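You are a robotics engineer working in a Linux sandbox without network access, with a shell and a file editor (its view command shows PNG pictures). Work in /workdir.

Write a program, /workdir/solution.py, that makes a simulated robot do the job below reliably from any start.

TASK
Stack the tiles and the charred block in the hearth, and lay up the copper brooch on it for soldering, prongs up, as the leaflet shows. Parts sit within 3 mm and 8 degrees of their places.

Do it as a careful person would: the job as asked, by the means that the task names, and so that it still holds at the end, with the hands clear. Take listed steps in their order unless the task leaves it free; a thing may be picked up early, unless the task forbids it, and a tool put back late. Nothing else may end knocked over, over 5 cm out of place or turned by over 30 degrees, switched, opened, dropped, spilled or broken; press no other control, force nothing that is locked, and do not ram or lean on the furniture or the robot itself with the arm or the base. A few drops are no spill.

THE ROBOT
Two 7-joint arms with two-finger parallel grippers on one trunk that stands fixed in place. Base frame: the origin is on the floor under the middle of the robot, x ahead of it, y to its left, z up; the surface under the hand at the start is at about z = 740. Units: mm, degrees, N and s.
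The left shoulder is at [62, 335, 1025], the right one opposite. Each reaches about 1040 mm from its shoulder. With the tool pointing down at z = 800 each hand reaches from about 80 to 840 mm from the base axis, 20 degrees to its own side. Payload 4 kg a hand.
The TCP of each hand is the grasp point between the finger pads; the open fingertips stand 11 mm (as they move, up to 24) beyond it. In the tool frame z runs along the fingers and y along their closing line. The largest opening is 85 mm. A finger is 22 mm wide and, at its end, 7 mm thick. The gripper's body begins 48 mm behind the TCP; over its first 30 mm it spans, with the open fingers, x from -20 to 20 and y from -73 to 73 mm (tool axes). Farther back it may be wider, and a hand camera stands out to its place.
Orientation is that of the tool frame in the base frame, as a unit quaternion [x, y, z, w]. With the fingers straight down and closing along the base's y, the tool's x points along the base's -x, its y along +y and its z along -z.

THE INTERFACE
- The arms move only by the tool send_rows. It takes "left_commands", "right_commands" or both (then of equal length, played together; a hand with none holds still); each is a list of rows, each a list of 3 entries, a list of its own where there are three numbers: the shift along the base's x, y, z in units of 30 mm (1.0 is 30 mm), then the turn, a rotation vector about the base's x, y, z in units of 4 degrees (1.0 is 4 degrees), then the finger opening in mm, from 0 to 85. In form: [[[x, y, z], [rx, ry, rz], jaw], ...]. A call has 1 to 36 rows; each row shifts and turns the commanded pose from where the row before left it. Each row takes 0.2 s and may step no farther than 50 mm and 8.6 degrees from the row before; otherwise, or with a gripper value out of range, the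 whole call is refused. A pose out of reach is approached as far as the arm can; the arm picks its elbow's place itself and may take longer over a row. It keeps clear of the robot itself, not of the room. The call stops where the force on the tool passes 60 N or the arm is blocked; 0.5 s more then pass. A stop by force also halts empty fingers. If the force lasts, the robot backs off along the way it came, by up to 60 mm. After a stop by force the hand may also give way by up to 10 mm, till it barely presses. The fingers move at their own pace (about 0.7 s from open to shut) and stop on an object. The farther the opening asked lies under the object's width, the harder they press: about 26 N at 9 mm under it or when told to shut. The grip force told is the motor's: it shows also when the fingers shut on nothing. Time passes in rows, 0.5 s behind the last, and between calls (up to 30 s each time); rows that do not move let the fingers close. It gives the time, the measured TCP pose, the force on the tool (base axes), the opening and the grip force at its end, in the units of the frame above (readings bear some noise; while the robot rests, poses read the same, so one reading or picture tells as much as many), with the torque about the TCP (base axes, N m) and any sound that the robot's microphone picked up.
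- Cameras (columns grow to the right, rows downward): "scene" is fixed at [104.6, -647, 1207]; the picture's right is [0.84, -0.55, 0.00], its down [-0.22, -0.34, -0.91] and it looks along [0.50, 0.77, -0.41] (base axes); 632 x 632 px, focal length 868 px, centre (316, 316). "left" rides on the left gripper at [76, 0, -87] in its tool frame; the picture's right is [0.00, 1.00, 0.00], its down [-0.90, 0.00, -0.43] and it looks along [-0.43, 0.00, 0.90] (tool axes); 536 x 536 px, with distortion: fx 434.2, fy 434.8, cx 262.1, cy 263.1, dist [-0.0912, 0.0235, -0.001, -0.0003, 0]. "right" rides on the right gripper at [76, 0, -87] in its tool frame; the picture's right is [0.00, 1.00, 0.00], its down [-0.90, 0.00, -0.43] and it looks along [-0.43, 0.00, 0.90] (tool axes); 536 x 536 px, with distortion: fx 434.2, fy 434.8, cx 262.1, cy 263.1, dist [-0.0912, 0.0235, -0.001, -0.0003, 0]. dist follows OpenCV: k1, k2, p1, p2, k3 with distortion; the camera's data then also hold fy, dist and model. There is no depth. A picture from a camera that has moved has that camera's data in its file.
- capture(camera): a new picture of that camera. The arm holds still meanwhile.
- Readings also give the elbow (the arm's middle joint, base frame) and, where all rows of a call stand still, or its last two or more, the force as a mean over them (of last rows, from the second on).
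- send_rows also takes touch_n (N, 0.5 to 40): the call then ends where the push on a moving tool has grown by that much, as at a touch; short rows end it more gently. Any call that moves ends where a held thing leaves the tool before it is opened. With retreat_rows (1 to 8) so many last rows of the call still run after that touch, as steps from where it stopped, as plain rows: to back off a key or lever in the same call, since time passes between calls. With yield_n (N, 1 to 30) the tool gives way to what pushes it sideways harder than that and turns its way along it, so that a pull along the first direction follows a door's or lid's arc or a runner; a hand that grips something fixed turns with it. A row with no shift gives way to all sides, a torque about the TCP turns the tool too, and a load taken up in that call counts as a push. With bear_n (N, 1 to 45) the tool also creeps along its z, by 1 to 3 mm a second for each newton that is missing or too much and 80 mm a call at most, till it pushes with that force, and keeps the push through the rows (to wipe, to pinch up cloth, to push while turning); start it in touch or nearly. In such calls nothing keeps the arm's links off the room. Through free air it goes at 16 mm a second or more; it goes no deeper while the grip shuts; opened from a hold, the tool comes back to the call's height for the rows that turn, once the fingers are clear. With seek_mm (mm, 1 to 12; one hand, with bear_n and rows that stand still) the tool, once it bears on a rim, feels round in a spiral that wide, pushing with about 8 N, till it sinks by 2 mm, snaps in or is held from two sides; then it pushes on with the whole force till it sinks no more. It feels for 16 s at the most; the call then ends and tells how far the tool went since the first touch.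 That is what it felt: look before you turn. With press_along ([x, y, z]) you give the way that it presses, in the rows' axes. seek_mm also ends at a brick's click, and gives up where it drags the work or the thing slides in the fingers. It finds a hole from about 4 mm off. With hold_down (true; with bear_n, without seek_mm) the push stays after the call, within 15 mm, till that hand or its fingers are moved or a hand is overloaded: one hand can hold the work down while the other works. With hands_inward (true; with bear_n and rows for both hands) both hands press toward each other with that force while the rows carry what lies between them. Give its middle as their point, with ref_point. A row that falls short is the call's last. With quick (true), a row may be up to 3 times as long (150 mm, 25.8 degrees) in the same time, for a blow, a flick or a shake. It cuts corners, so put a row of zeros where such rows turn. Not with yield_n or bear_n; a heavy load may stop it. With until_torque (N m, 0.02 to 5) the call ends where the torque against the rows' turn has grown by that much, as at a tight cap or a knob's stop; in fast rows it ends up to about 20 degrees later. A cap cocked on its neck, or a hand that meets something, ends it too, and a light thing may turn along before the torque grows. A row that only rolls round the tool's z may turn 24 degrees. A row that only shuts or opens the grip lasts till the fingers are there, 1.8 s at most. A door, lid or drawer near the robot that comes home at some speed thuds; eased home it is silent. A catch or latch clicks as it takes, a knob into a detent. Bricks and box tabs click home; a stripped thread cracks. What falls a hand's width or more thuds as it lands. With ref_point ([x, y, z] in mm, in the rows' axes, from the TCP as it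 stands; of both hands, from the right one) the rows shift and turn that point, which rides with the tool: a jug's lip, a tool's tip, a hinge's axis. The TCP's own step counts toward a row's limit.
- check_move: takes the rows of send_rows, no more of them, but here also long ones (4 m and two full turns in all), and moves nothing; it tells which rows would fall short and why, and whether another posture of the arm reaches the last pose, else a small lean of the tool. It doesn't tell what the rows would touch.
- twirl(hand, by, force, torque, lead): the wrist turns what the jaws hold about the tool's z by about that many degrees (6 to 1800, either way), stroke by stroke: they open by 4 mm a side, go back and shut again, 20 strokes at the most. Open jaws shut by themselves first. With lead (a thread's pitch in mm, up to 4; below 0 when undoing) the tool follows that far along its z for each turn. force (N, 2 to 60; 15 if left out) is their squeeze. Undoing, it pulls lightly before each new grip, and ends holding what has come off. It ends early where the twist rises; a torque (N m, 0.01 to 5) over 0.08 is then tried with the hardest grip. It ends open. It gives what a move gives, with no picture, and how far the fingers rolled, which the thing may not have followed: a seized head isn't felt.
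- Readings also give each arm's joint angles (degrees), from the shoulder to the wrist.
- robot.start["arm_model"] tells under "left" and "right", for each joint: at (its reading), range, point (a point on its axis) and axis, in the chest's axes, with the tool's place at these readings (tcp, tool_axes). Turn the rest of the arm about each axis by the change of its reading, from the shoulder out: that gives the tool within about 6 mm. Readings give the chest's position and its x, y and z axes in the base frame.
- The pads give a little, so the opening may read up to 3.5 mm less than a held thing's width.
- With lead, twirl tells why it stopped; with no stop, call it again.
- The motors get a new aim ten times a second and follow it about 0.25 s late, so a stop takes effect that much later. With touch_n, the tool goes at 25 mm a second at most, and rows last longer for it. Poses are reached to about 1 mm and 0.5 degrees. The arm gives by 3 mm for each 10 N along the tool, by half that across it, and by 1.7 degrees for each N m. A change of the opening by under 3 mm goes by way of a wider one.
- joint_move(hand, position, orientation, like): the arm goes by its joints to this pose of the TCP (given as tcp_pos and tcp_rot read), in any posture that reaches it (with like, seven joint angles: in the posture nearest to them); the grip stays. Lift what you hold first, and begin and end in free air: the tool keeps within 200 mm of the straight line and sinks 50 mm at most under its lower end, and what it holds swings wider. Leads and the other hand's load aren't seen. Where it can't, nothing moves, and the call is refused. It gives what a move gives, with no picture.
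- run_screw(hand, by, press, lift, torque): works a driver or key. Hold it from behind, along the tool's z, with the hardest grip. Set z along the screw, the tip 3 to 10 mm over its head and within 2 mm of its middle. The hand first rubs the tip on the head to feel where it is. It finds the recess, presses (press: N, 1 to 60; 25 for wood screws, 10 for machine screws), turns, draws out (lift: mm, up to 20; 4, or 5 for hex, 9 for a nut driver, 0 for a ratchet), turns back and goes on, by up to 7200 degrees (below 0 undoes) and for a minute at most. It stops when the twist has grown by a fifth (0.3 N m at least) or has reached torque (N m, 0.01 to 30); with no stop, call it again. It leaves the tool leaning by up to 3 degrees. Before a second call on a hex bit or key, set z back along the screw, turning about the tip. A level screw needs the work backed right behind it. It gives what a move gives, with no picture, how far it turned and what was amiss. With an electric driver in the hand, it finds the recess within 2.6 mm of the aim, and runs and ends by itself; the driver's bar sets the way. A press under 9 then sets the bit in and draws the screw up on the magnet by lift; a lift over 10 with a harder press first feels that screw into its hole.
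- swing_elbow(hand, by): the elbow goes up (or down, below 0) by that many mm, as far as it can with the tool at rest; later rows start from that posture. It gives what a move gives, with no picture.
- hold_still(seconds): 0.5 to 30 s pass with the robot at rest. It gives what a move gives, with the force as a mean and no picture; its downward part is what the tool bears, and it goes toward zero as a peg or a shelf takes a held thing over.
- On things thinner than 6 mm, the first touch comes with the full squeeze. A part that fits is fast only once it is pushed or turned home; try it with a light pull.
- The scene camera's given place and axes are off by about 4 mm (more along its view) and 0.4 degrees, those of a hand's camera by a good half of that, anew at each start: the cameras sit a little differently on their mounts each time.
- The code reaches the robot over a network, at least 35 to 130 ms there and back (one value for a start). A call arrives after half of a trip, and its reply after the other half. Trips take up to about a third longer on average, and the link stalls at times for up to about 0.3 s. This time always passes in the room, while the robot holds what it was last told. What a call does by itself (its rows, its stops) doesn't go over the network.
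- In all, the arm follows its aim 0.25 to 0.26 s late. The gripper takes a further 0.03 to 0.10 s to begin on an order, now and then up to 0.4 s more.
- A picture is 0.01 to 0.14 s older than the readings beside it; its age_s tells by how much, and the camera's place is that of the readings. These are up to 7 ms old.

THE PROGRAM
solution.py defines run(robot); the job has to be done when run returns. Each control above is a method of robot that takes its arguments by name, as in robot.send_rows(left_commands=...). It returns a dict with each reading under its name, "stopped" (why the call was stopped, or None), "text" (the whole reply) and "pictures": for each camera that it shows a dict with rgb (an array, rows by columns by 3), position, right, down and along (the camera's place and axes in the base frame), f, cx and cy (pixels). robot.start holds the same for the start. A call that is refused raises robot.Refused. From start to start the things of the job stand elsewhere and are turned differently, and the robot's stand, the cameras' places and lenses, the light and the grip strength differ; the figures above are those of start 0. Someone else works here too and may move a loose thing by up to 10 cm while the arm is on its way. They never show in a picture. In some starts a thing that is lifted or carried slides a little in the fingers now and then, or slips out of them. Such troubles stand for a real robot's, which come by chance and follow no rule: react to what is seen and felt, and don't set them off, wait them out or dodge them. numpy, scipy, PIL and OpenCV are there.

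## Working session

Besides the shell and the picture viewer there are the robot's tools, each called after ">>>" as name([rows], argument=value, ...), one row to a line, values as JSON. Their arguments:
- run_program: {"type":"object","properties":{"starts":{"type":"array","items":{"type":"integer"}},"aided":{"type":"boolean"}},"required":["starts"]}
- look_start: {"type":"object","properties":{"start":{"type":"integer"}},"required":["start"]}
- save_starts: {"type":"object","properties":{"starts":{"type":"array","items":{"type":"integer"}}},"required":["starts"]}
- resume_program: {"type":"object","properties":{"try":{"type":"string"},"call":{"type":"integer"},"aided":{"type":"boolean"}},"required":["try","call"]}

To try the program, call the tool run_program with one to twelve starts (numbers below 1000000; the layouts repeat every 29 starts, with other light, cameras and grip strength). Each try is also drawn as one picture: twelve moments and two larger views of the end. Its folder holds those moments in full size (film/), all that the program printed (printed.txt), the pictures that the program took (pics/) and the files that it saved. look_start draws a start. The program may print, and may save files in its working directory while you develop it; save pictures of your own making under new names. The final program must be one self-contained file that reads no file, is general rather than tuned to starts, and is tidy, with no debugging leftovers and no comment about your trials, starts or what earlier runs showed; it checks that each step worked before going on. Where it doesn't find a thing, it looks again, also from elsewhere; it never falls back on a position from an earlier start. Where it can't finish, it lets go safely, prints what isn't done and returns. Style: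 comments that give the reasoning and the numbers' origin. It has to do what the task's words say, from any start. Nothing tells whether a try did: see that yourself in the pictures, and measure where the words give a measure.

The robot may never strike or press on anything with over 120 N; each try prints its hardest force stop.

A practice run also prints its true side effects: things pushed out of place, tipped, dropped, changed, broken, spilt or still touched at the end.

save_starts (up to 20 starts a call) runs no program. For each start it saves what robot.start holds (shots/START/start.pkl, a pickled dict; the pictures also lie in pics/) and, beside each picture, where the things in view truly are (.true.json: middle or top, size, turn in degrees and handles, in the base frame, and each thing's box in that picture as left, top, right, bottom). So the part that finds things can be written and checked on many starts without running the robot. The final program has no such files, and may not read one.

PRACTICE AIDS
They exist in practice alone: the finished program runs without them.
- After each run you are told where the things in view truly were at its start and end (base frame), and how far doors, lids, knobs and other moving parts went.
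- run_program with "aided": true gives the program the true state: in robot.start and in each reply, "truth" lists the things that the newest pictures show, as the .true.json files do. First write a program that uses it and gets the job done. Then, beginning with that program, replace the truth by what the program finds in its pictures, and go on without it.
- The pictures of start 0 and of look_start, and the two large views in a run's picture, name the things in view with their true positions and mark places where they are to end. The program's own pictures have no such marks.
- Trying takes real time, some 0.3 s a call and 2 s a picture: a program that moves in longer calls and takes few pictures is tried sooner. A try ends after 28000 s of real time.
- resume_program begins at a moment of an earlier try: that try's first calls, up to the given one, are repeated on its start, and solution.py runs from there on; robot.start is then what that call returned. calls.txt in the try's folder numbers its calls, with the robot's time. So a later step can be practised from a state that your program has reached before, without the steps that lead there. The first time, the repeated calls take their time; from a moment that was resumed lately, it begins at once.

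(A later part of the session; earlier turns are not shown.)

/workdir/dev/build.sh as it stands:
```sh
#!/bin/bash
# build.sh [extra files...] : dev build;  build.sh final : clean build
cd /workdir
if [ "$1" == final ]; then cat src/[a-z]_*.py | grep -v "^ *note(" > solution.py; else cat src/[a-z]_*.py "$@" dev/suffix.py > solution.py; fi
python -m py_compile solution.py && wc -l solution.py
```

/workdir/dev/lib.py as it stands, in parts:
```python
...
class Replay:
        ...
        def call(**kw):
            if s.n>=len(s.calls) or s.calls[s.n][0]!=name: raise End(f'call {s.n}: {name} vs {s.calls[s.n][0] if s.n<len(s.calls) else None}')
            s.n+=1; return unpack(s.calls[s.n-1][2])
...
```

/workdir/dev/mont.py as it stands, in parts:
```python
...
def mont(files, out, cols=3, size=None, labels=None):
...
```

>>> run_program(starts=[116,117,118,119,120,121,122,123,124,125])

```text
start 116: the program ran to its end; ended at 719 s after 468 calls; force stops 0; side effects: none; picture: runs/026_start116/film.png
truly, at the start (base frame, mm): clay hearth tile middle [466.0, 149.0, 747.0], turned 73.0 degrees; clay hearth tile middle [531.0, 265.0, 747.0], turned -166.0 degrees; pinned charred block middle [671.0, 407.0, 755.0], turned 90.0 degrees; brooch back plate middle [502.0, -55.0, 745.0], turned 42.0 degrees; round tube setting middle [539.0, 46.0, 747.0], turned -105.0 degrees; small prong setting middle [521.0, -238.0, 749.0], turned 74.0 degrees; round tube setting middle [629.0, -202.0, 747.0], turned 156.0 degrees; small prong setting middle [668.0, -159.0, 749.0], turned 79.0 degrees; round tube setting middle [499.0, 69.0, 747.0], turned -129.0 degrees; small prong setting middle [509.0, -154.0, 749.0], turned -142.0 degrees;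 round tube setting middle [576.0, -188.0, 747.0], turned -136.0 degrees; small prong setting middle [591.0, -147.0, 749.0], turned 103.0 degrees; large prong setting middle [574.0, -258.0, 753.0], turned 95.0 degrees; link plate middle [570.0, -345.0, 744.0], turned -96.0 degrees; long pendant plate middle [612.0, -434.0, 745.0], turned -86.0 degrees; link plate middle [655.0, -336.0, 744.0], turned -85.0 degrees
truly, at the end (base frame, mm): clay hearth tile middle [660.0, 104.0, 751.0], turned 90.0 degrees; clay hearth tile middle [661.0, 38.0, 751.0], turned -90.0 degrees; pinned charred block middle [660.0, 71.0, 774.0], turned 90.0 degrees; brooch back plate middle [659.0, 71.0, 788.0], turned 90.0 degrees; round tube setting middle [648.0, 99.0, 792.0], turned -111.0 degrees; small prong setting middle [671.0, 100.0, 793.0], turned -22.0 degrees; round tube setting middle [688.0, 83.0, 792.0], turned -91.0 degrees; small prong setting middle [648.0, 42.0, 793.0], turned 68.0 degrees; round tube setting middle [671.0, 42.0, 792.0], turned -136.0 degrees; small prong setting middle [688.0, 59.0, 793.0], turned 158.0 degrees; round tube setting middle [631.0, 58.0, 792.0], turned -144.0 degrees; small prong setting middle [631.0, 82.0, 793.0], turned 68.0 degrees; large prong setting middle [659.0, 70.0, 798.0], turned 0.0 degrees; brooch leaflet middle [850.0, 69.0, 873.0], turned -97.0 degrees; link plate middle [570.0, -345.0, 744.0], turned -96.0 degrees
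Looking again, since the left hand was stopped in row 7 (left hand): the held thing left the tool.

start 117: the program ran to its end; ended at 717 s after 453 calls; force stops 0; side effects: none; picture: runs/026_start117/film.png
truly, at the start (base frame, mm): clay hearth tile middle [521.0, 150.0, 747.0], turned -153.0 degrees; clay hearth tile middle [847.0, 91.0, 747.0], turned -2.0 degrees; pinned charred block middle [815.0, 264.0, 755.0], turned -90.0 degrees; brooch back plate middle [499.0, -33.0, 745.0], turned 170.0 degrees; round tube setting middle [614.0, 112.0, 747.0], turned 101.0 degrees; small prong setting middle [626.0, -204.0, 749.0], turned -174.0 degrees; round tube setting middle [510.0, -135.0, 747.0], turned -32.0 degrees; small prong setting middle [628.0, 191.0, 749.0], turned 6.0 degrees; round tube setting middle [554.0, -149.0, 747.0], turned 168.0 degrees; small prong setting middle [718.0, -75.0, 749.0], turned 103.0 degrees; round tube setting middle [833.0, -132.0, 747.0], turned 85.0 degrees; small prong setting middle [552.0, -218.0, 749.0], turned -102.0 degrees; large prong setting middle [704.0, -194.0, 753.0], turned 23.0 degrees; link plate middle [620.0, -345.0, 744.0], turned -96.0 degrees; link plate middle [705.0, -336.0, 744.0], turned -85.0 degrees; long pendant plate middle [662.0, -434.0, 745.0], turned -86.0 degrees
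truly, at the end (base frame, mm): clay hearth tile middle [710.0, 36.0, 751.0], turned -90.0 degrees; clay hearth tile middle [710.0, 103.0, 751.0], turned 90.0 degrees; pinned charred block middle [709.0, 69.0, 774.0], turned -90.0 degrees; brooch back plate middle [709.0, 69.0, 788.0], turned -90.0 degrees; round tube setting middle [697.0, 97.0, 792.0], turned 93.0 degrees; small prong setting middle [697.0, 40.0, 793.0], turned -112.0 degrees; round tube setting middle [738.0, 80.0, 792.0], turned -9.0 degrees; small prong setting middle [721.0, 98.0, 793.0], turned 67.0 degrees; round tube setting middle [681.0, 57.0, 792.0], turned -80.0 degrees; small prong setting middle [680.0, 80.0, 793.0], turned 67.0 degrees; round tube setting middle [721.0, 40.0, 792.0], turned 63.0 degrees; small prong setting middle [738.0, 57.0, 793.0], turned -112.0 degrees; large prong setting middle [709.0, 69.0, 798.0], turned 90.0 degrees; brooch leaflet middle [987.0, 70.0, 873.0], turned -90.0 degrees; link plate middle [705.0, -336.0, 744.0], turned -85.0 degrees; link plate middle [620.0, -345.0, 744.0], turned -96.0 degrees
Looking again, since the left hand was stopped in row 4 (left hand): the held thing left the tool.

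start 118: the program ran to its end; ended at 697 s after 430 calls; force stops 0; side effects: none; picture: runs/026_start118/film.png
truly, at the start (base frame, mm): clay hearth tile middle [460.0, 118.0, 747.0], turned -151.0 degrees; clay hearth tile middle [766.0, 248.0, 747.0], turned 170.0 degrees; pinned charred block middle [712.0, 408.0, 755.0], turned 168.0 degrees; brooch back plate middle [522.0, -200.0, 745.0], turned 95.0 degrees; round tube setting middle [777.0, 48.0, 747.0], turned -86.0 degrees; small prong setting middle [554.0, 134.0, 749.0], turned 37.0 degrees; round tube setting middle [520.0, 8.0, 747.0], turned 145.0 degrees; small prong setting middle [721.0, -277.0, 749.0], turned 165.0 degrees; round tube setting middle [723.0, -141.0, 747.0], turned -75.0 degrees; small prong setting middle [585.0, -122.0, 749.0], turned 132.0 degrees; round tube setting middle [758.0, 96.0, 747.0], turned 8.0 degrees; small prong setting middle [737.0, -51.0, 749.0], turned 80.0 degrees; large prong setting middle [648.0, -129.0, 753.0], turned -20.0 degrees; link plate middle [570.0, -295.0, 744.0], turned -96.0 degrees; long pendant plate middle [612.0, -384.0, 745.0], turned -86.0 degrees; link plate middle [655.0, -286.0, 744.0], turned -85.0 degrees
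truly, at the end (base frame, mm): clay hearth tile middle [661.0, 88.0, 751.0], turned -90.0 degrees; clay hearth tile middle [661.0, 154.0, 751.0], turned 90.0 degrees; pinned charred block middle [660.0, 120.0, 774.0], turned 90.0 degrees; brooch back plate middle [660.0, 120.0, 788.0], turned 91.0 degrees; round tube setting middle [648.0, 149.0, 792.0], turned 161.0 degrees; small prong setting middle [671.0, 149.0, 793.0], turned 68.0 degrees; round tube setting middle [631.0, 108.0, 792.0], turned -147.0 degrees; small prong setting middle [689.0, 108.0, 793.0], turned 158.0 degrees; round tube setting middle [689.0, 132.0, 792.0], turned 23.0 degrees; small prong setting middle [632.0, 132.0, 793.0], turned -112.0 degrees; round tube setting middle [672.0, 92.0, 792.0], turned 16.0 degrees; small prong setting middle [648.0, 91.0, 793.0], turned 68.0 degrees; large prong setting middle [660.0, 120.0, 798.0], turned 91.0 degrees; brooch leaflet middle [918.0, 129.0, 873.0], turned -89.0 degrees; link plate middle [655.0, -286.0, 744.0], turned -85.0 degrees; link plate middle [570.0, -295.0, 744.0], turned -96.0 degrees
Looking again, since the left hand was stopped in row 8 (left hand): the held thing left the tool.
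Looking again, since the right hand was stopped in row 7 (right hand): the held thing left the tool.

start 119: the program ran to its end; ended at 750 s after 479 calls; force stops 0; side effects: none; picture: runs/026_start119/film.png
truly, at the start (base frame, mm): clay hearth tile middle [459.0, 204.0, 747.0], turned -57.0 degrees; clay hearth tile middle [401.0, 373.0, 747.0], turned 143.0 degrees; pinned charred block middle [595.0, 363.0, 755.0], turned 76.0 degrees; brooch back plate middle [705.0, -15.0, 745.0], turned 45.0 degrees; round tube setting middle [587.0, -19.0, 747.0], turned -60.0 degrees; small prong setting middle [783.0, -118.0, 749.0], turned -138.0 degrees; round tube setting middle [690.0, -110.0, 747.0], turned 147.0 degrees; small prong setting middle [427.0, -105.0, 749.0], turned 86.0 degrees; round tube setting middle [402.0, -37.0, 747.0], turned -167.0 degrees; small prong setting middle [485.0, 20.0, 749.0], turned 2.0 degrees; round tube setting middle [549.0, -166.0, 747.0], turned 56.0 degrees; small prong setting middle [639.0, -99.0, 749.0], turned -87.0 degrees; large prong setting middle [370.0, 19.0, 753.0], turned 77.0 degrees; link plate middle [520.0, -295.0, 744.0], turned -96.0 degrees; link plate middle [605.0, -286.0, 744.0], turned -85.0 degrees; long pendant plate middle [562.0, -384.0, 745.0], turned -86.0 degrees
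truly, at the end (base frame, mm): clay hearth tile middle [611.0, 153.0, 751.0], turned -90.0 degrees; clay hearth tile middle [610.0, 87.0, 751.0], turned -90.0 degrees; pinned charred block middle [609.0, 120.0, 774.0], turned 90.0 degrees; brooch back plate middle [610.0, 120.0, 788.0], turned 90.0 degrees; round tube setting middle [581.0, 108.0, 792.0], turned -83.0 degrees; small prong setting middle [597.0, 91.0, 793.0], turned -23.0 degrees; round tube setting middle [621.0, 91.0, 792.0], turned 169.0 degrees; small prong setting middle [622.0, 149.0, 793.0], turned -113.0 degrees; round tube setting middle [597.0, 149.0, 792.0], turned -160.0 degrees; small prong setting middle [581.0, 132.0, 793.0], turned -23.0 degrees; round tube setting middle [638.0, 132.0, 792.0], turned -177.0 degrees; small prong setting middle [638.0, 108.0, 793.0], turned -113.0 degrees; large prong setting middle [610.0, 120.0, 798.0], turned 90.0 degrees; brooch leaflet middle [879.0, 135.0, 873.0], turned -88.0 degrees; link plate middle [605.0, -286.0, 744.0], turned -85.0 degrees; link plate middle [520.0, -295.0, 744.0], turned -96.0 degrees
Looking again, since the back plate did not go into its seat.

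start 120: the program ran to its end; ended at 667 s after 415 calls; force stops 0; side effects: none; picture: runs/026_start120/film.png
truly, at the start (base frame, mm): clay hearth tile middle [459.0, 222.0, 747.0], turned 41.0 degrees; clay hearth tile middle [472.0, 397.0, 747.0], turned 7.0 degrees; pinned charred block middle [617.0, 472.0, 755.0], turned -91.0 degrees; brooch back plate middle [722.0, 73.0, 745.0], turned 146.0 degrees; round tube setting middle [604.0, -186.0, 747.0], turned 167.0 degrees; small prong setting middle [557.0, 259.0, 749.0], turned -98.0 degrees; round tube setting middle [588.0, -141.0, 747.0], turned -43.0 degrees; small prong setting middle [729.0, 177.0, 749.0], turned 32.0 degrees; round tube setting middle [812.0, -160.0, 747.0], turned 136.0 degrees; small prong setting middle [601.0, -219.0, 749.0], turned -32.0 degrees; round tube setting middle [377.0, 33.0, 747.0], turned -38.0 degrees; small prong setting middle [611.0, -36.0, 749.0], turned -131.0 degrees; large prong setting middle [493.0, -84.0, 753.0], turned -72.0 degrees; link plate middle [520.0, -294.0, 744.0], turned -96.0 degrees; link plate middle [605.0, -285.0, 744.0], turned -85.0 degrees; long pendant plate middle [562.0, -384.0, 745.0], turned -86.0 degrees
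truly, at the end (base frame, mm): clay hearth tile middle [610.0, 153.0, 751.0], turned 90.0 degrees; clay hearth tile middle [611.0, 88.0, 751.0], turned 90.0 degrees; pinned charred block middle [611.0, 120.0, 774.0], turned -90.0 degrees; brooch back plate middle [611.0, 120.0, 788.0], turned 90.0 degrees; round tube setting middle [624.0, 92.0, 792.0], turned 100.0 degrees; small prong setting middle [640.0, 108.0, 793.0], turned -113.0 degrees; round tube setting middle [640.0, 132.0, 792.0], turned -4.0 degrees; small prong setting middle [582.0, 132.0, 793.0], turned 67.0 degrees; round tube setting middle [600.0, 149.0, 792.0], turned 144.0 degrees; small prong setting middle [624.0, 149.0, 793.0], turned -22.0 degrees; round tube setting middle [583.0, 108.0, 792.0], turned -31.0 degrees; small prong setting middle [600.0, 91.0, 793.0], turned -23.0 degrees; large prong setting middle [612.0, 120.0, 798.0], turned 0.0 degrees; brooch leaflet middle [887.0, 120.0, 873.0], turned -90.0 degrees; long pendant plate middle [562.0, -384.0, 745.0], turned -86.0 degrees; link plate middle [520.0, -294.0, 744.0], turned -96.0 degrees
Looking again, since the small prong setting has moved in the fingers.

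start 121: the program ran to its end; ended at 981 s after 596 calls; force stops 0; side effects: none; picture: runs/026_start121/film.png
truly, at the start (base frame, mm): clay hearth tile middle [653.0, 193.0, 747.0], turned -12.0 degrees; clay hearth tile middle [553.0, 280.0, 747.0], turned 29.0 degrees; pinned charred block middle [724.0, 346.0, 755.0], turned 128.0 degrees; brooch back plate middle [850.0, -291.0, 745.0], turned -161.0 degrees; round tube setting middle [802.0, 10.0, 747.0], turned -18.0 degrees; small prong setting middle [555.0, 126.0, 749.0], turned -136.0 degrees; round tube setting middle [577.0, -312.0, 747.0], turned 57.0 degrees; small prong setting middle [627.0, -169.0, 749.0], turned 73.0 degrees; round tube setting middle [513.0, -46.0, 747.0], turned -4.0 degrees; small prong setting middle [553.0, 25.0, 749.0], turned 115.0 degrees; round tube setting middle [460.0, -175.0, 747.0], turned -16.0 degrees; small prong setting middle [591.0, -273.0, 749.0], turned -129.0 degrees; large prong setting middle [658.0, -275.0, 753.0], turned -35.0 degrees; link plate middle [570.0, -395.0, 744.0], turned -96.0 degrees; link plate middle [655.0, -386.0, 744.0], turned -85.0 degrees; long pendant plate middle [612.0, -484.0, 745.0], turned -86.0 degrees
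truly, at the end (base frame, mm): clay hearth tile middle [660.0, 54.0, 751.0], turned -90.0 degrees; clay hearth tile middle [660.0, -13.0, 751.0], turned -90.0 degrees; pinned charred block middle [660.0, 21.0, 774.0], turned 90.0 degrees; brooch back plate middle [661.0, 21.0, 788.0], turned -92.0 degrees; round tube setting middle [632.0, 11.0, 792.0], turned -101.0 degrees; small prong setting middle [689.0, 8.0, 793.0], turned -115.0 degrees; round tube setting middle [689.0, 32.0, 792.0], turned 168.0 degrees; small prong setting middle [648.0, -7.0, 793.0], turned 66.0 degrees; round tube setting middle [671.0, -7.0, 792.0], turned -103.0 degrees; small prong setting middle [632.0, 34.0, 793.0], turned 155.0 degrees; round tube setting middle [650.0, 50.0, 792.0], turned -160.0 degrees; small prong setting middle [673.0, 50.0, 793.0], turned -114.0 degrees; large prong setting middle [661.0, 22.0, 798.0], turned -92.0 degrees; brooch leaflet middle [941.0, 21.0, 873.0], turned -88.0 degrees; link plate middle [655.0, -386.0, 744.0], turned -85.0 degrees; link plate middle [570.0, -395.0, 744.0], turned -96.0 degrees
Looking again, since the left hand was stopped in row 7 (left hand): the held thing left the tool.
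Looking again, since the block has moved in the fingers.
Looking again, since no small prong setting was found within reach.
Looking again, since the right hand was stopped in row 8 (right hand): the held thing left the tool.

start 122: the program ran to its end; ended at 588 s after 368 calls; force stops 0; side effects: none; picture: runs/026_start122/film.png
truly, at the start (base frame, mm): clay hearth tile middle [412.0, 332.0, 747.0], turned -36.0 degrees; clay hearth tile middle [679.0, 400.0, 747.0], turned 117.0 degrees; pinned charred block middle [635.0, 280.0, 755.0], turned 161.0 degrees; brooch back plate middle [717.0, -45.0, 745.0], turned 36.0 degrees; round tube setting middle [456.0, 190.0, 747.0], turned -32.0 degrees; small prong setting middle [562.0, -104.0, 749.0], turned -167.0 degrees; round tube setting middle [732.0, 120.0, 747.0], turned -114.0 degrees; small prong setting middle [493.0, 27.0, 749.0], turned 10.0 degrees; round tube setting middle [579.0, -162.0, 747.0], turned -3.0 degrees; small prong setting middle [722.0, 38.0, 749.0], turned 169.0 degrees; round tube setting middle [363.0, -66.0, 747.0], turned 175.0 degrees; small prong setting middle [780.0, -153.0, 749.0], turned 167.0 degrees; large prong setting middle [481.0, -56.0, 753.0], turned 32.0 degrees; link plate middle [520.0, -345.0, 744.0], turned -96.0 degrees; link plate middle [605.0, -336.0, 744.0], turned -85.0 degrees; right end plate middle [675.0, -407.0, 745.0], turned -93.0 degrees
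truly, at the end (base frame, mm): clay hearth tile middle [610.0, 103.0, 751.0], turned -90.0 degrees; clay hearth tile middle [609.0, 37.0, 751.0], turned 90.0 degrees; pinned charred block middle [610.0, 70.0, 774.0], turned 90.0 degrees; brooch back plate middle [609.0, 70.0, 788.0], turned 89.0 degrees; round tube setting middle [581.0, 58.0, 792.0], turned 34.0 degrees; small prong setting middle [622.0, 98.0, 793.0], turned -23.0 degrees; round tube setting middle [598.0, 99.0, 792.0], turned -108.0 degrees; small prong setting middle [638.0, 58.0, 793.0], turned 68.0 degrees; round tube setting middle [621.0, 41.0, 792.0], turned -10.0 degrees; small prong setting middle [581.0, 82.0, 793.0], turned 157.0 degrees; round tube setting middle [638.0, 81.0, 792.0], turned 153.0 degrees; small prong setting middle [597.0, 42.0, 793.0], turned 157.0 degrees; large prong setting middle [609.0, 70.0, 798.0], turned 89.0 degrees; brooch leaflet middle [895.0, 81.0, 873.0], turned -90.0 degrees; link plate middle [605.0, -336.0, 744.0], turned -85.0 degrees; link plate middle [520.0, -345.0, 744.0], turned -96.0 degrees

start 123: the program ran to its end; ended at 607 s after 376 calls; force stops 0; side effects: none; picture: runs/026_start123/film.png
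truly, at the start (base frame, mm): clay hearth tile middle [493.0, 261.0, 747.0], turned 109.0 degrees; clay hearth tile middle [551.0, 435.0, 747.0], turned 30.0 degrees; pinned charred block middle [681.0, 312.0, 755.0], turned -64.0 degrees; brooch back plate middle [731.0, -82.0, 745.0], turned -162.0 degrees; round tube setting middle [693.0, 18.0, 747.0], turned -63.0 degrees; small prong setting middle [658.0, -281.0, 749.0], turned 48.0 degrees; round tube setting middle [575.0, -82.0, 747.0], turned 36.0 degrees; small prong setting middle [507.0, -66.0, 749.0], turned -65.0 degrees; round tube setting middle [692.0, -241.0, 747.0], turned 10.0 degrees; small prong setting middle [740.0, 135.0, 749.0], turned 152.0 degrees; round tube setting middle [507.0, 18.0, 747.0], turned -51.0 degrees; small prong setting middle [698.0, -284.0, 749.0], turned -108.0 degrees; large prong setting middle [589.0, -166.0, 753.0], turned -117.0 degrees; link plate middle [520.0, -344.0, 744.0], turned -96.0 degrees; link plate middle [605.0, -335.0, 744.0], turned -85.0 degrees; long pendant plate middle [562.0, -434.0, 745.0], turned -86.0 degrees
truly, at the end (base frame, mm): clay hearth tile middle [611.0, 103.0, 751.0], turned 90.0 degrees; clay hearth tile middle [611.0, 37.0, 751.0], turned 90.0 degrees; pinned charred block middle [610.0, 70.0, 774.0], turned -90.0 degrees; brooch back plate middle [609.0, 70.0, 788.0], turned -92.0 degrees; round tube setting middle [580.0, 59.0, 792.0], turned -117.0 degrees; small prong setting middle [622.0, 98.0, 793.0], turned 156.0 degrees; round tube setting middle [620.0, 41.0, 792.0], turned 116.0 degrees; small prong setting middle [637.0, 57.0, 793.0], turned -24.0 degrees; round tube setting middle [598.0, 99.0, 792.0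], turned -119.0 degrees; small prong setting middle [581.0, 83.0, 793.0], turned 155.0 degrees; round tube setting middle [638.0, 81.0, 792.0], turned -106.0 degrees; small prong setting middle [596.0, 42.0, 793.0], turned 66.0 degrees; large prong setting middle [609.0, 70.0, 798.0], turned -92.0 degrees; brooch leaflet middle [895.0, 63.0, 873.0], turned -90.0 degrees; link plate middle [605.0, -335.0, 744.0], turned -85.0 degrees; link plate middle [520.0, -344.0, 744.0], turned -96.0 degrees

start 124: the program ran to its end; ended at 665 s after 411 calls; force stops 0; side effects: none; picture: runs/026_start124/film.png
truly, at the start (base frame, mm): clay hearth tile middle [470.0, 187.0, 747.0], turned 108.0 degrees; clay hearth tile middle [636.0, 416.0, 747.0], turned 109.0 degrees; pinned charred block middle [776.0, 398.0, 755.0], turned -73.0 degrees; brooch back plate middle [698.0, -183.0, 745.0], turned 168.0 degrees; round tube setting middle [588.0, 238.0, 747.0], turned -164.0 degrees; small prong setting middle [677.0, -30.0, 749.0], turned 43.0 degrees; round tube setting middle [512.0, -34.0, 747.0], turned -167.0 degrees; small prong setting middle [703.0, 248.0, 749.0], turned 155.0 degrees; round tube setting middle [737.0, -282.0, 747.0], turned 57.0 degrees; small prong setting middle [567.0, 156.0, 749.0], turned -36.0 degrees; round tube setting middle [786.0, 69.0, 747.0], turned -31.0 degrees; small prong setting middle [632.0, -69.0, 749.0], turned -106.0 degrees; large prong setting middle [478.0, 1.0, 753.0], turned 7.0 degrees; link plate middle [570.0, -295.0, 744.0], turned -96.0 degrees; link plate middle [655.0, -286.0, 744.0], turned -85.0 degrees; long pendant plate middle [612.0, -384.0, 745.0], turned -86.0 degrees
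truly, at the end (base frame, mm): clay hearth tile middle [659.0, 154.0, 751.0], turned 90.0 degrees; clay hearth tile middle [660.0, 86.0, 751.0], turned 90.0 degrees; pinned charred block middle [661.0, 120.0, 774.0], turned -90.0 degrees; brooch back plate middle [662.0, 120.0, 788.0], turned -90.0 degrees; round tube setting middle [633.0, 108.0, 792.0], turned -142.0 degrees; small prong setting middle [674.0, 149.0, 793.0], turned 157.0 degrees; round tube setting middle [691.0, 132.0, 792.0], turned -175.0 degrees; small prong setting middle [690.0, 108.0, 793.0], turned 157.0 degrees; round tube setting middle [650.0, 149.0, 792.0], turned -10.0 degrees; small prong setting middle [634.0, 133.0, 793.0], turned -113.0 degrees; round tube setting middle [674.0, 92.0, 792.0], turned -144.0 degrees; small prong setting middle [650.0, 92.0, 793.0], turned 67.0 degrees; large prong setting middle [662.0, 120.0, 798.0], turned 90.0 degrees; brooch leaflet middle [915.0, 83.0, 873.0], turned -89.0 degrees; link plate middle [570.0, -295.0, 744.0], turned -96.0 degrees; long pendant plate middle [612.0, -384.0, 745.0], turned -86.0 degrees

start 125: the program ran to its end; ended at 648 s after 440 calls; force stops 0; side effects: none; picture: runs/026_start125/film.png
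truly, at the start (base frame, mm): clay hearth tile middle [434.0, 144.0, 747.0], turned -132.0 degrees; clay hearth tile middle [476.0, 289.0, 747.0], turned -135.0 degrees; pinned charred block middle [682.0, 315.0, 755.0], turned 81.0 degrees; brooch back plate middle [704.0, -171.0, 745.0], turned -79.0 degrees; round tube setting middle [706.0, 6.0, 747.0], turned -139.0 degrees; small prong setting middle [497.0, -41.0, 749.0], turned 173.0 degrees; round tube setting middle [507.0, -145.0, 747.0], turned 161.0 degrees; small prong setting middle [589.0, -207.0, 749.0], turned 62.0 degrees; round tube setting middle [572.0, -279.0, 747.0], turned -110.0 degrees; small prong setting middle [434.0, 16.0, 749.0], turned -39.0 degrees; round tube setting middle [460.0, -178.0, 747.0], turned 172.0 degrees; small prong setting middle [701.0, -297.0, 749.0], turned 24.0 degrees; large prong setting middle [618.0, -139.0, 753.0], turned -65.0 degrees; link plate middle [520.0, -395.0, 744.0], turned -96.0 degrees; link plate middle [605.0, -386.0, 744.0], turned -85.0 degrees; long pendant plate middle [562.0, -484.0, 745.0], turned -86.0 degrees
truly, at the end (base frame, mm): clay hearth tile middle [611.0, 54.0, 751.0], turned -90.0 degrees; clay hearth tile middle [611.0, -13.0, 751.0], turned -90.0 degrees; pinned charred block middle [609.0, 21.0, 774.0], turned 90.0 degrees; brooch back plate middle [609.0, 21.0, 788.0], turned -91.0 degrees; round tube setting middle [638.0, 33.0, 792.0], turned -177.0 degrees; small prong setting middle [597.0, -7.0, 793.0], turned -113.0 degrees; round tube setting middle [580.0, 10.0, 792.0], turned 108.0 degrees; small prong setting middle [622.0, 50.0, 793.0], turned 67.0 degrees; round tube setting middle [598.0, 50.0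, 792.0], turned -179.0 degrees; small prong setting middle [581.0, 33.0, 793.0], turned -112.0 degrees; round tube setting middle [620.0, -8.0, 792.0], turned 59.0 degrees; small prong setting middle [637.0, 9.0, 793.0], turned -24.0 degrees; large prong setting middle [609.0, 20.0, 798.0], turned -91.0 degrees; brooch leaflet middle [877.0, -20.0, 873.0], turned -92.0 degrees; link plate middle [605.0, -386.0, 744.0], turned -85.0 degrees; link plate middle [520.0, -395.0, 744.0], turned -96.0 degrees
Looking again, since the small prong setting is no longer where it was.
```

```bash
cd /workdir && ls runs | tail -12 && ls runs/026_start119 && cat src/[a-z]_*.py | grep -v "^ *note(" | diff - solution.py && echo "solution.py is the clean build"; md5sum solution.py; cp solution.py dev/solution_026.py; tail -n 3 runs/026_start*/printed.txt | cut -c1-160
```

```text
025_start47
025_start57
026_start116
026_start117
026_start118
026_start119
026_start120
026_start121
026_start122
026_start123
026_start124
026_start125
calls.txt
film
film.png
pics
printed.txt
solution.py
solution.py is the clean build
1600f120d726d029b6c99c52805e3c30  solution.py
==> runs/026_start116/printed.txt <==
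Looking again, since the left hand was stopped in row 7 (left hand): the held thing left the tool.

==> runs/026_start117/printed.txt <==
Looking again, since the left hand was stopped in row 4 (left hand): the held thing left the tool.

==> runs/026_start118/printed.txt <==
Looking again, since the left hand was stopped in row 8 (left hand): the held thing left the tool.
Looking again, since the right hand was stopped in row 7 (right hand): the held thing left the tool.

==> runs/026_start119/printed.txt <==
Looking again, since the back plate did not go into its seat.

==> runs/026_start120/printed.txt <==
Looking again, since the small prong setting has moved in the fingers.

==> runs/026_start121/printed.txt <==
Looking again, since the block has moved in the fingers.
Looking again, since no small prong setting was found within reach.
Looking again, since the right hand was stopped in row 8 (right hand): the held thing left the tool.

==> runs/026_start122/printed.txt <==

==> runs/026_start123/printed.txt <==

==> runs/026_start124/printed.txt <==

==> runs/026_start125/printed.txt <==
Looking again, since the small prong setting is no longer where it was.
```

View /workdir/runs/026_start121/film.png

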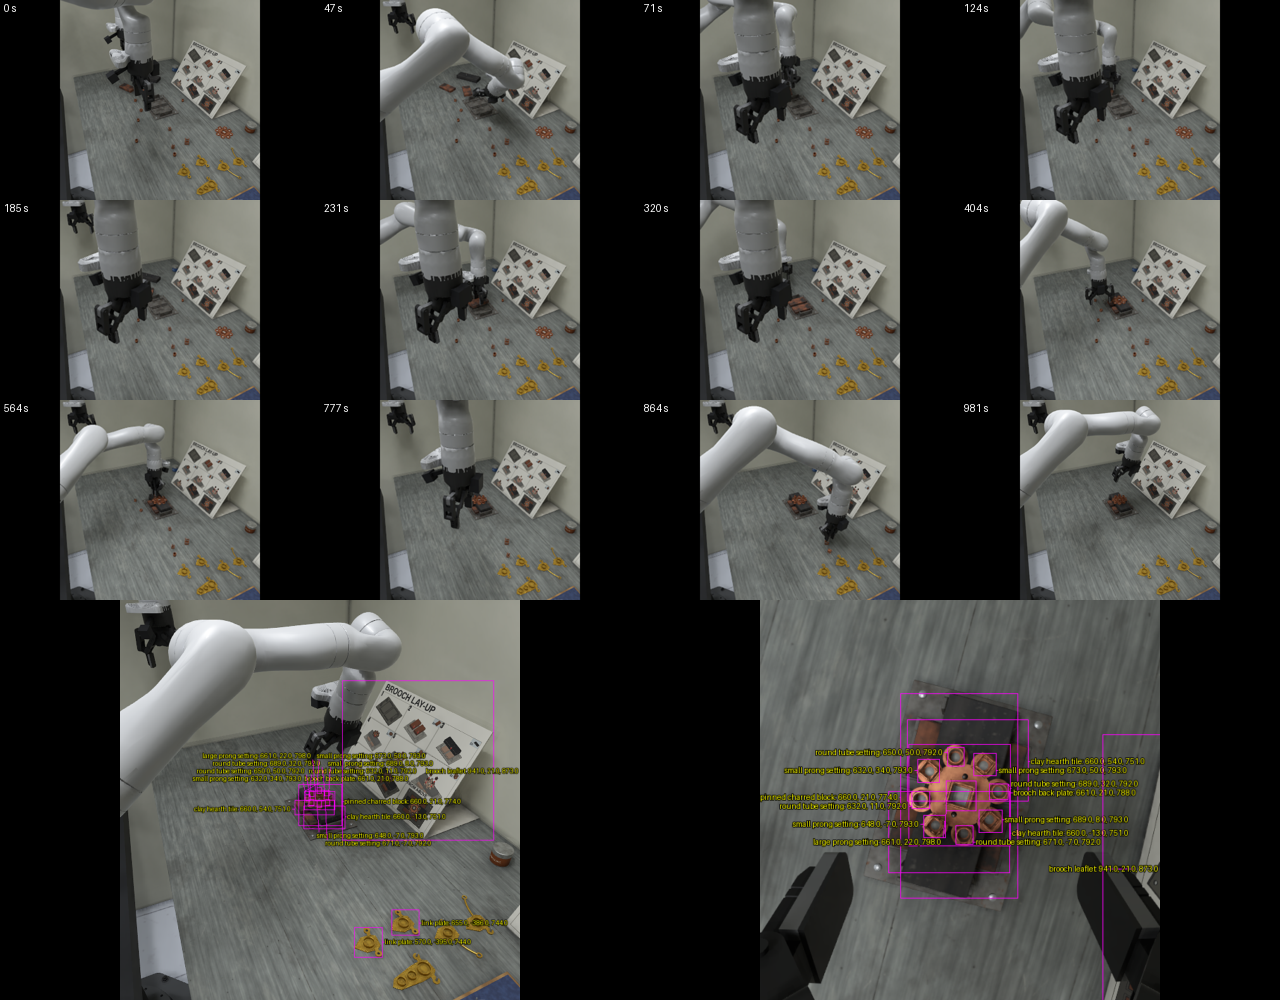

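```bash
cd /workdir && head -c 1200 runs/026_start119/calls.txt; echo; ls runs/026_start119/pics | head -8; ls runs/026_start119/pics | wc -l; sed -n 120,215p runs/026_start119/calls.txt | cut -c1-150
```

```text
1 1.8 s send_rows
2 1.9 s capture
3 4.3 s send_rows
4 4.4 s capture
5 7.0 s send_rows
6 9.2 s swing_elbow
7 9.3 s capture
8 11.5 s send_rows
9 11.6 s capture
10 13.5 s send_rows
11 15.3 s send_rows
12 15.4 s capture
13 17.6 s send_rows
14 17.7 s capture
15 20.4 s send_rows
16 22.2 s swing_elbow
17 22.3 s capture
18 24.7 s send_rows
19 24.8 s capture
20 35.3 s send_rows
21 35.4 s capture
22 37.7 s send_rows
23 39.9 s send_rows
24 42.1 s send_rows
25 43.9 s send_rows
26 44.1 s capture
27 46.4 s send_rows
28 48.6 s send_rows
29 49.6 s send_rows
30 49.7 s capture
31 52.1 s send_rows
32 54.4 s send_rows
33 56.7 s send_rows
34 57.5 s send_rows
35 57.6 s capture
36 63.9 s send_rows
37 68.9 s send_rows
38 69.0 s capture
39 72.1 s send_rows
40 74.3 s send_rows
41 76.5 s send_rows
42 76.6 s capture
43 78.8 s send_rows
44 81.1 s send_rows
45 82.5 s send_rows
46 84.0 s swing_elbow
47 84.1 s capture
48 86.4 s send_rows
49 88.6 s send_rows
50 90.8 s send_rows
51 92.2 s send_rows
52 92.3 s capture
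53 108.8 s send_rows
54 110.7 s send_rows
55 110.8 s capture
56 113.3 s send_rows
57 113.4 s capture
58 115.5 s send_rows
59 116.6 s send_rows
60 116.7 s capture
61 119.8 s send_rows
62 121.4 s send_row
000_left.json
000_left.png
000_right.json
000_right.png
000_scene.json
000_scene.png
002_left.json
002_left.png
338
120 205.9 s send_rows
121 208.5 s send_rows
122 210.5 s send_rows
123 210.6 s capture
124 212.5 s send_rows
125 212.6 s capture
126 215.7 s send_rows
127 215.8 s capture
128 219.1 s send_rows
129 220.5 s send_rows
130 220.6 s capture
131 223.0 s send_rows
132 224.2 s send_rows
133 224.3 s capture
134 227.0 s send_rows
135 227.1 s capture
136 229.4 s send_rows
137 229.5 s capture
138 230.6 s send_rows
139 230.7 s capture
140 233.7 s send_rows
141 234.7 s send_rows
142 234.8 s capture
143 236.1 s send_rows
144 236.2 s capture
145 237.3 s send_rows
146 237.4 s capture
147 240.2 s send_rows
148 241.2 s send_rows
149 241.3 s capture
150 242.4 s send_rows
151 242.5 s capture
152 245.8 s send_rows
153 246.8 s send_rows
154 246.9 s capture
155 248.0 s send_rows
156 248.1 s capture
157 251.3 s send_rows
158 252.3 s send_rows
159 252.4 s capture
160 253.5 s send_rows
161 253.6 s capture
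162 257.1 s send_rows
163 258.1 s send_rows
164 258.2 s capture
165 259.3 s send_rows
166 259.4 s capture
167 262.9 s send_rows
168 263.9 s send_rows
169 264.0 s capture
170 266.7 s send_rows
171 267.7 s send_rows
172 267.8 s capture
173 268.9 s send_rows
174 269.0 s capture
175 270.1 s send_rows
176 270.2 s capture
177 273.3 s send_rows
178 274.5 s send_rows
179 274.6 s capture
180 275.6 s send_rows
181 275.8 s capture
182 279.0 s send_rows
183 280.0 s send_rows
184 280.1 s capture
185 281.2 s send_rows
186 281.3 s capture
187 284.6 s send_rows
188 285.6 s send_rows
189 288.0 s send_rows
190 288.1 s capture
191 290.4 s send_rows
192 295.6 s send_rows
193 296.6 s send_rows
194 298.0 s send_rows
195 298.1 s capture
196 300.8 s send_rows
197 302.2 s send_rows
198 305.8 s send_rows
199 305.9 s capture
200 308.6 s send_rows
201 310.4 s send_rows
202 310.5 s capture
203 312.7 s send_rows
204 312.8 s capture
205 315.5 s send_rows
206 315.6 s capture
207 317.9 s send_rows
208 317.9 s capture
209 319.6 s send_rows
210 322.8 s send_rows
211 322.9 s capture
212 325.3 s send_rows
213 325.4 s capture
214 328.1 s send_rows
215 328.2 s capture
```

```bash
cd /workdir && cat dev/pics.py; cat dev/note.py; cat dev/suffix.py; cat dev/brief.sh
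```

```text
# pics.py RUN call... : the last picture at or before each call, cropped about the middle
import sys,pickle,cv2,numpy as np
sys.path.insert(0,'/workdir/dev'); from mont import mont
start,calls=pickle.load(open(f'/workdir/runs/{sys.argv[1]}/log.pkl','rb')); ims=[]
for a in sys.argv[2:]:
    n,*h=a.split(':'); h=int(h[0]) if h else 130
    c=[c for c in calls[:int(n)] if c[0]=='capture'][-1]; im=cv2.imdecode(c[2]['pictures'][c[1]['camera']]['rgb'],1)[:,:,::-1]
    im=cv2.resize(im[268-h:268+h,268-h:268+h],(400,400),interpolation=cv2.INTER_CUBIC); cv2.putText(im,n,(4,16),0,.6,(255,255,0),1); ims.append(im)
mont(ims,'/workdir/view/a.png',3)


NOTES = []
def note(tag, *args):
    log = globals().get('LOG'); n = (len(log.calls) if 'robot' in vars(log) else log.n) if log else 0
    out = []
    if args and isinstance(args[0], View):
        view, shape, T, score = args[:4]
        if globals().get('KEEP') and shape: NOTES.append((n, tag, view, shape, T, score))
        if shape: out = [shape.name[:5], np.r_[T[:3, 3], heading(T)].round(2), 's=%.2f' % score]
        args = args[4:]
    if not globals().get('QUIET'): print('%3d' % n, tag, *out, *[a.round(2) if isinstance(a, np.ndarray) else a for a in args], file=globals().get('NOTEFILE'))


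# ======================= development only: log every call =======================
import pickle as _pickle, time as _time, traceback as _tb
np.set_printoptions(suppress=True, precision=2, linewidth=200)
_run = run
class _Log:
    def __init__(s, robot):
        s.robot, s.start, s.Refused, s.calls = robot, robot.start, robot.Refused, []
    def __getattr__(s, name):
        def call(**kw):
            r = getattr(s.robot, name)(**kw)
            d = dict(r)
            if d.get('pictures'):
                d['pictures'] = {c: dict(p, rgb=cv2.imencode('.png', p['rgb'])[1]) for c, p in d['pictures'].items()}
            s.calls.append((name, kw, d))
            return r
        return call
def run(robot):
    global LOG, NOTEFILE
    NOTEFILE = open('notes.txt', 'w', buffering=1)
    LOG = _Log(robot); t = _time.process_time()
    try:
        _run(LOG)
    except Exception:
        print(_tb.format_exc())
    print('calls', len(LOG.calls), 'pictures', sum(c[0] == 'capture' for c in LOG.calls), 'cpu', round(_time.process_time() - t))
    _pickle.dump((robot.start, LOG.calls), open('log.pkl', 'wb'))
#!/bin/bash
grep -v "calib\|remeas\| grip \|miss\|at depth\|closed\|lowered\|elbow\|wall\|REVIEW 1" runs/$1/notes.txt | sed -E "s/\[\('(tub|sma|lar|til|blo|bac)'.*\)\]//; s/(survey [0-9]+ [0-9]+).*/\1/; s/ setting//; s/ prong//; s/  +/ /g" | cut -c1-${2:-170}
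```

```bash
cd /workdir && cat dev/mont.py && cat > dev/cpics.py <<'E'
# cpics.py RUN call[:half]... : like pics.py, from the try's own pics folder
import sys,glob,cv2,numpy as np
sys.path.insert(0,'/workdir/dev'); from mont import mont
files=sorted(f for f in glob.glob(f'/workdir/runs/{sys.argv[1]}/pics/*.png') if 'scene' not in f); ims=[]
for a in sys.argv[2:]:
    n,*h=a.split(':'); h=int(h[0]) if h else 130
    f=[f for f in files if int(f.split('/')[-1][:3])<=int(n)][-1]; im=cv2.imread(f)[:,:,::-1]
    im=cv2.resize(im[268-h:268+h,268-h:268+h],(400,400),interpolation=cv2.INTER_CUBIC); cv2.putText(im,f.split('/')[-1][:-4],(4,16),0,.6,(255,255,0),1); ims.append(im)
mont(ims,'/workdir/view/a.png',3)
E
python dev/cpics.py 026_start119 127:200 130:200 135:200 137:200 139:200 151:200 186:200 195:200 199:200
```

```text
import sys, cv2, numpy as np
def mont(files, out, cols=3, size=None, labels=None):
    ims=[cv2.imread(f) if isinstance(f,str) else f for f in files]
    if size: ims=[cv2.resize(i,(size,int(size*i.shape[0]/i.shape[1])),interpolation=cv2.INTER_AREA if size<i.shape[1] else cv2.INTER_CUBIC) for i in ims]
    h=max(i.shape[0] for i in ims); w=max(i.shape[1] for i in ims)
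    rows=(len(ims)+cols-1)//cols
    M=np.zeros((rows*h,cols*w,3),np.uint8)
    for k,i in enumerate(ims):
        r,c=divmod(k,cols); M[r*h:r*h+i.shape[0],c*w:c*w+i.shape[1]]=i
        if labels: cv2.putText(M,str(labels[k]),(c*w+4,r*h+16),0,0.55,(0,255,255),2)
    cv2.imwrite(out,M)
if __name__=='__main__':
    mont(sys.argv[4:],sys.argv[1],int(sys.argv[2]),int(sys.argv[3]) or None,[f.split('/')[-1][:-4] for f in sys.argv[4:]])
```

View /workdir/view/a.png

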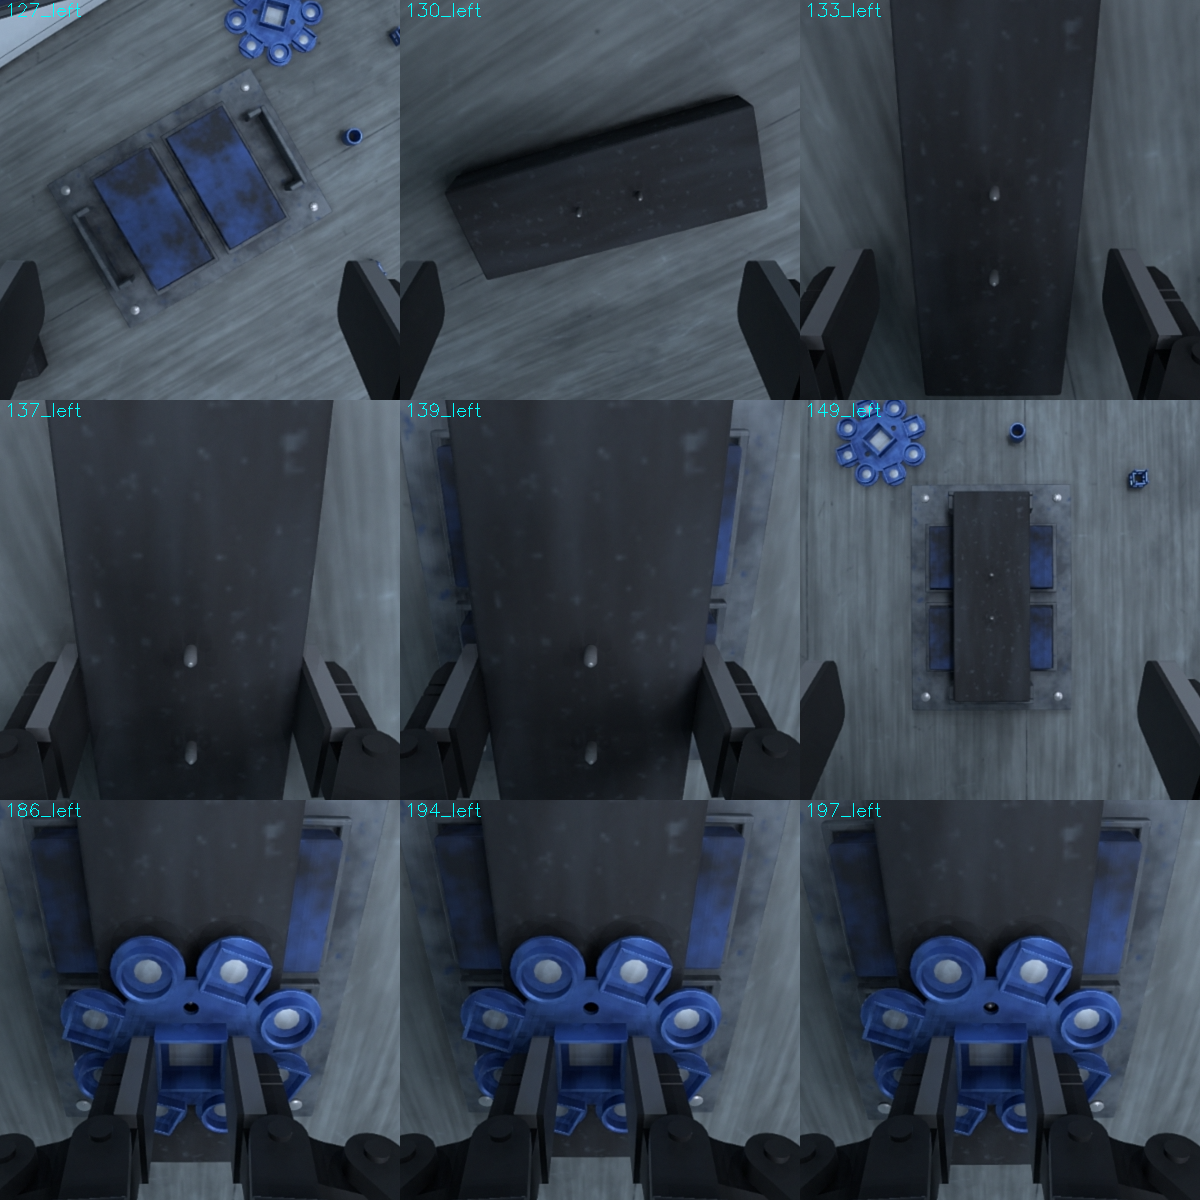

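```bash
cd /workdir && sed -i 's/im=cv2.imread(f)\[:,:,::-1\]/im=cv2.imread(f)/' dev/cpics.py && dev/build.sh dev/note.py
```

```text
1717 solution.py
```

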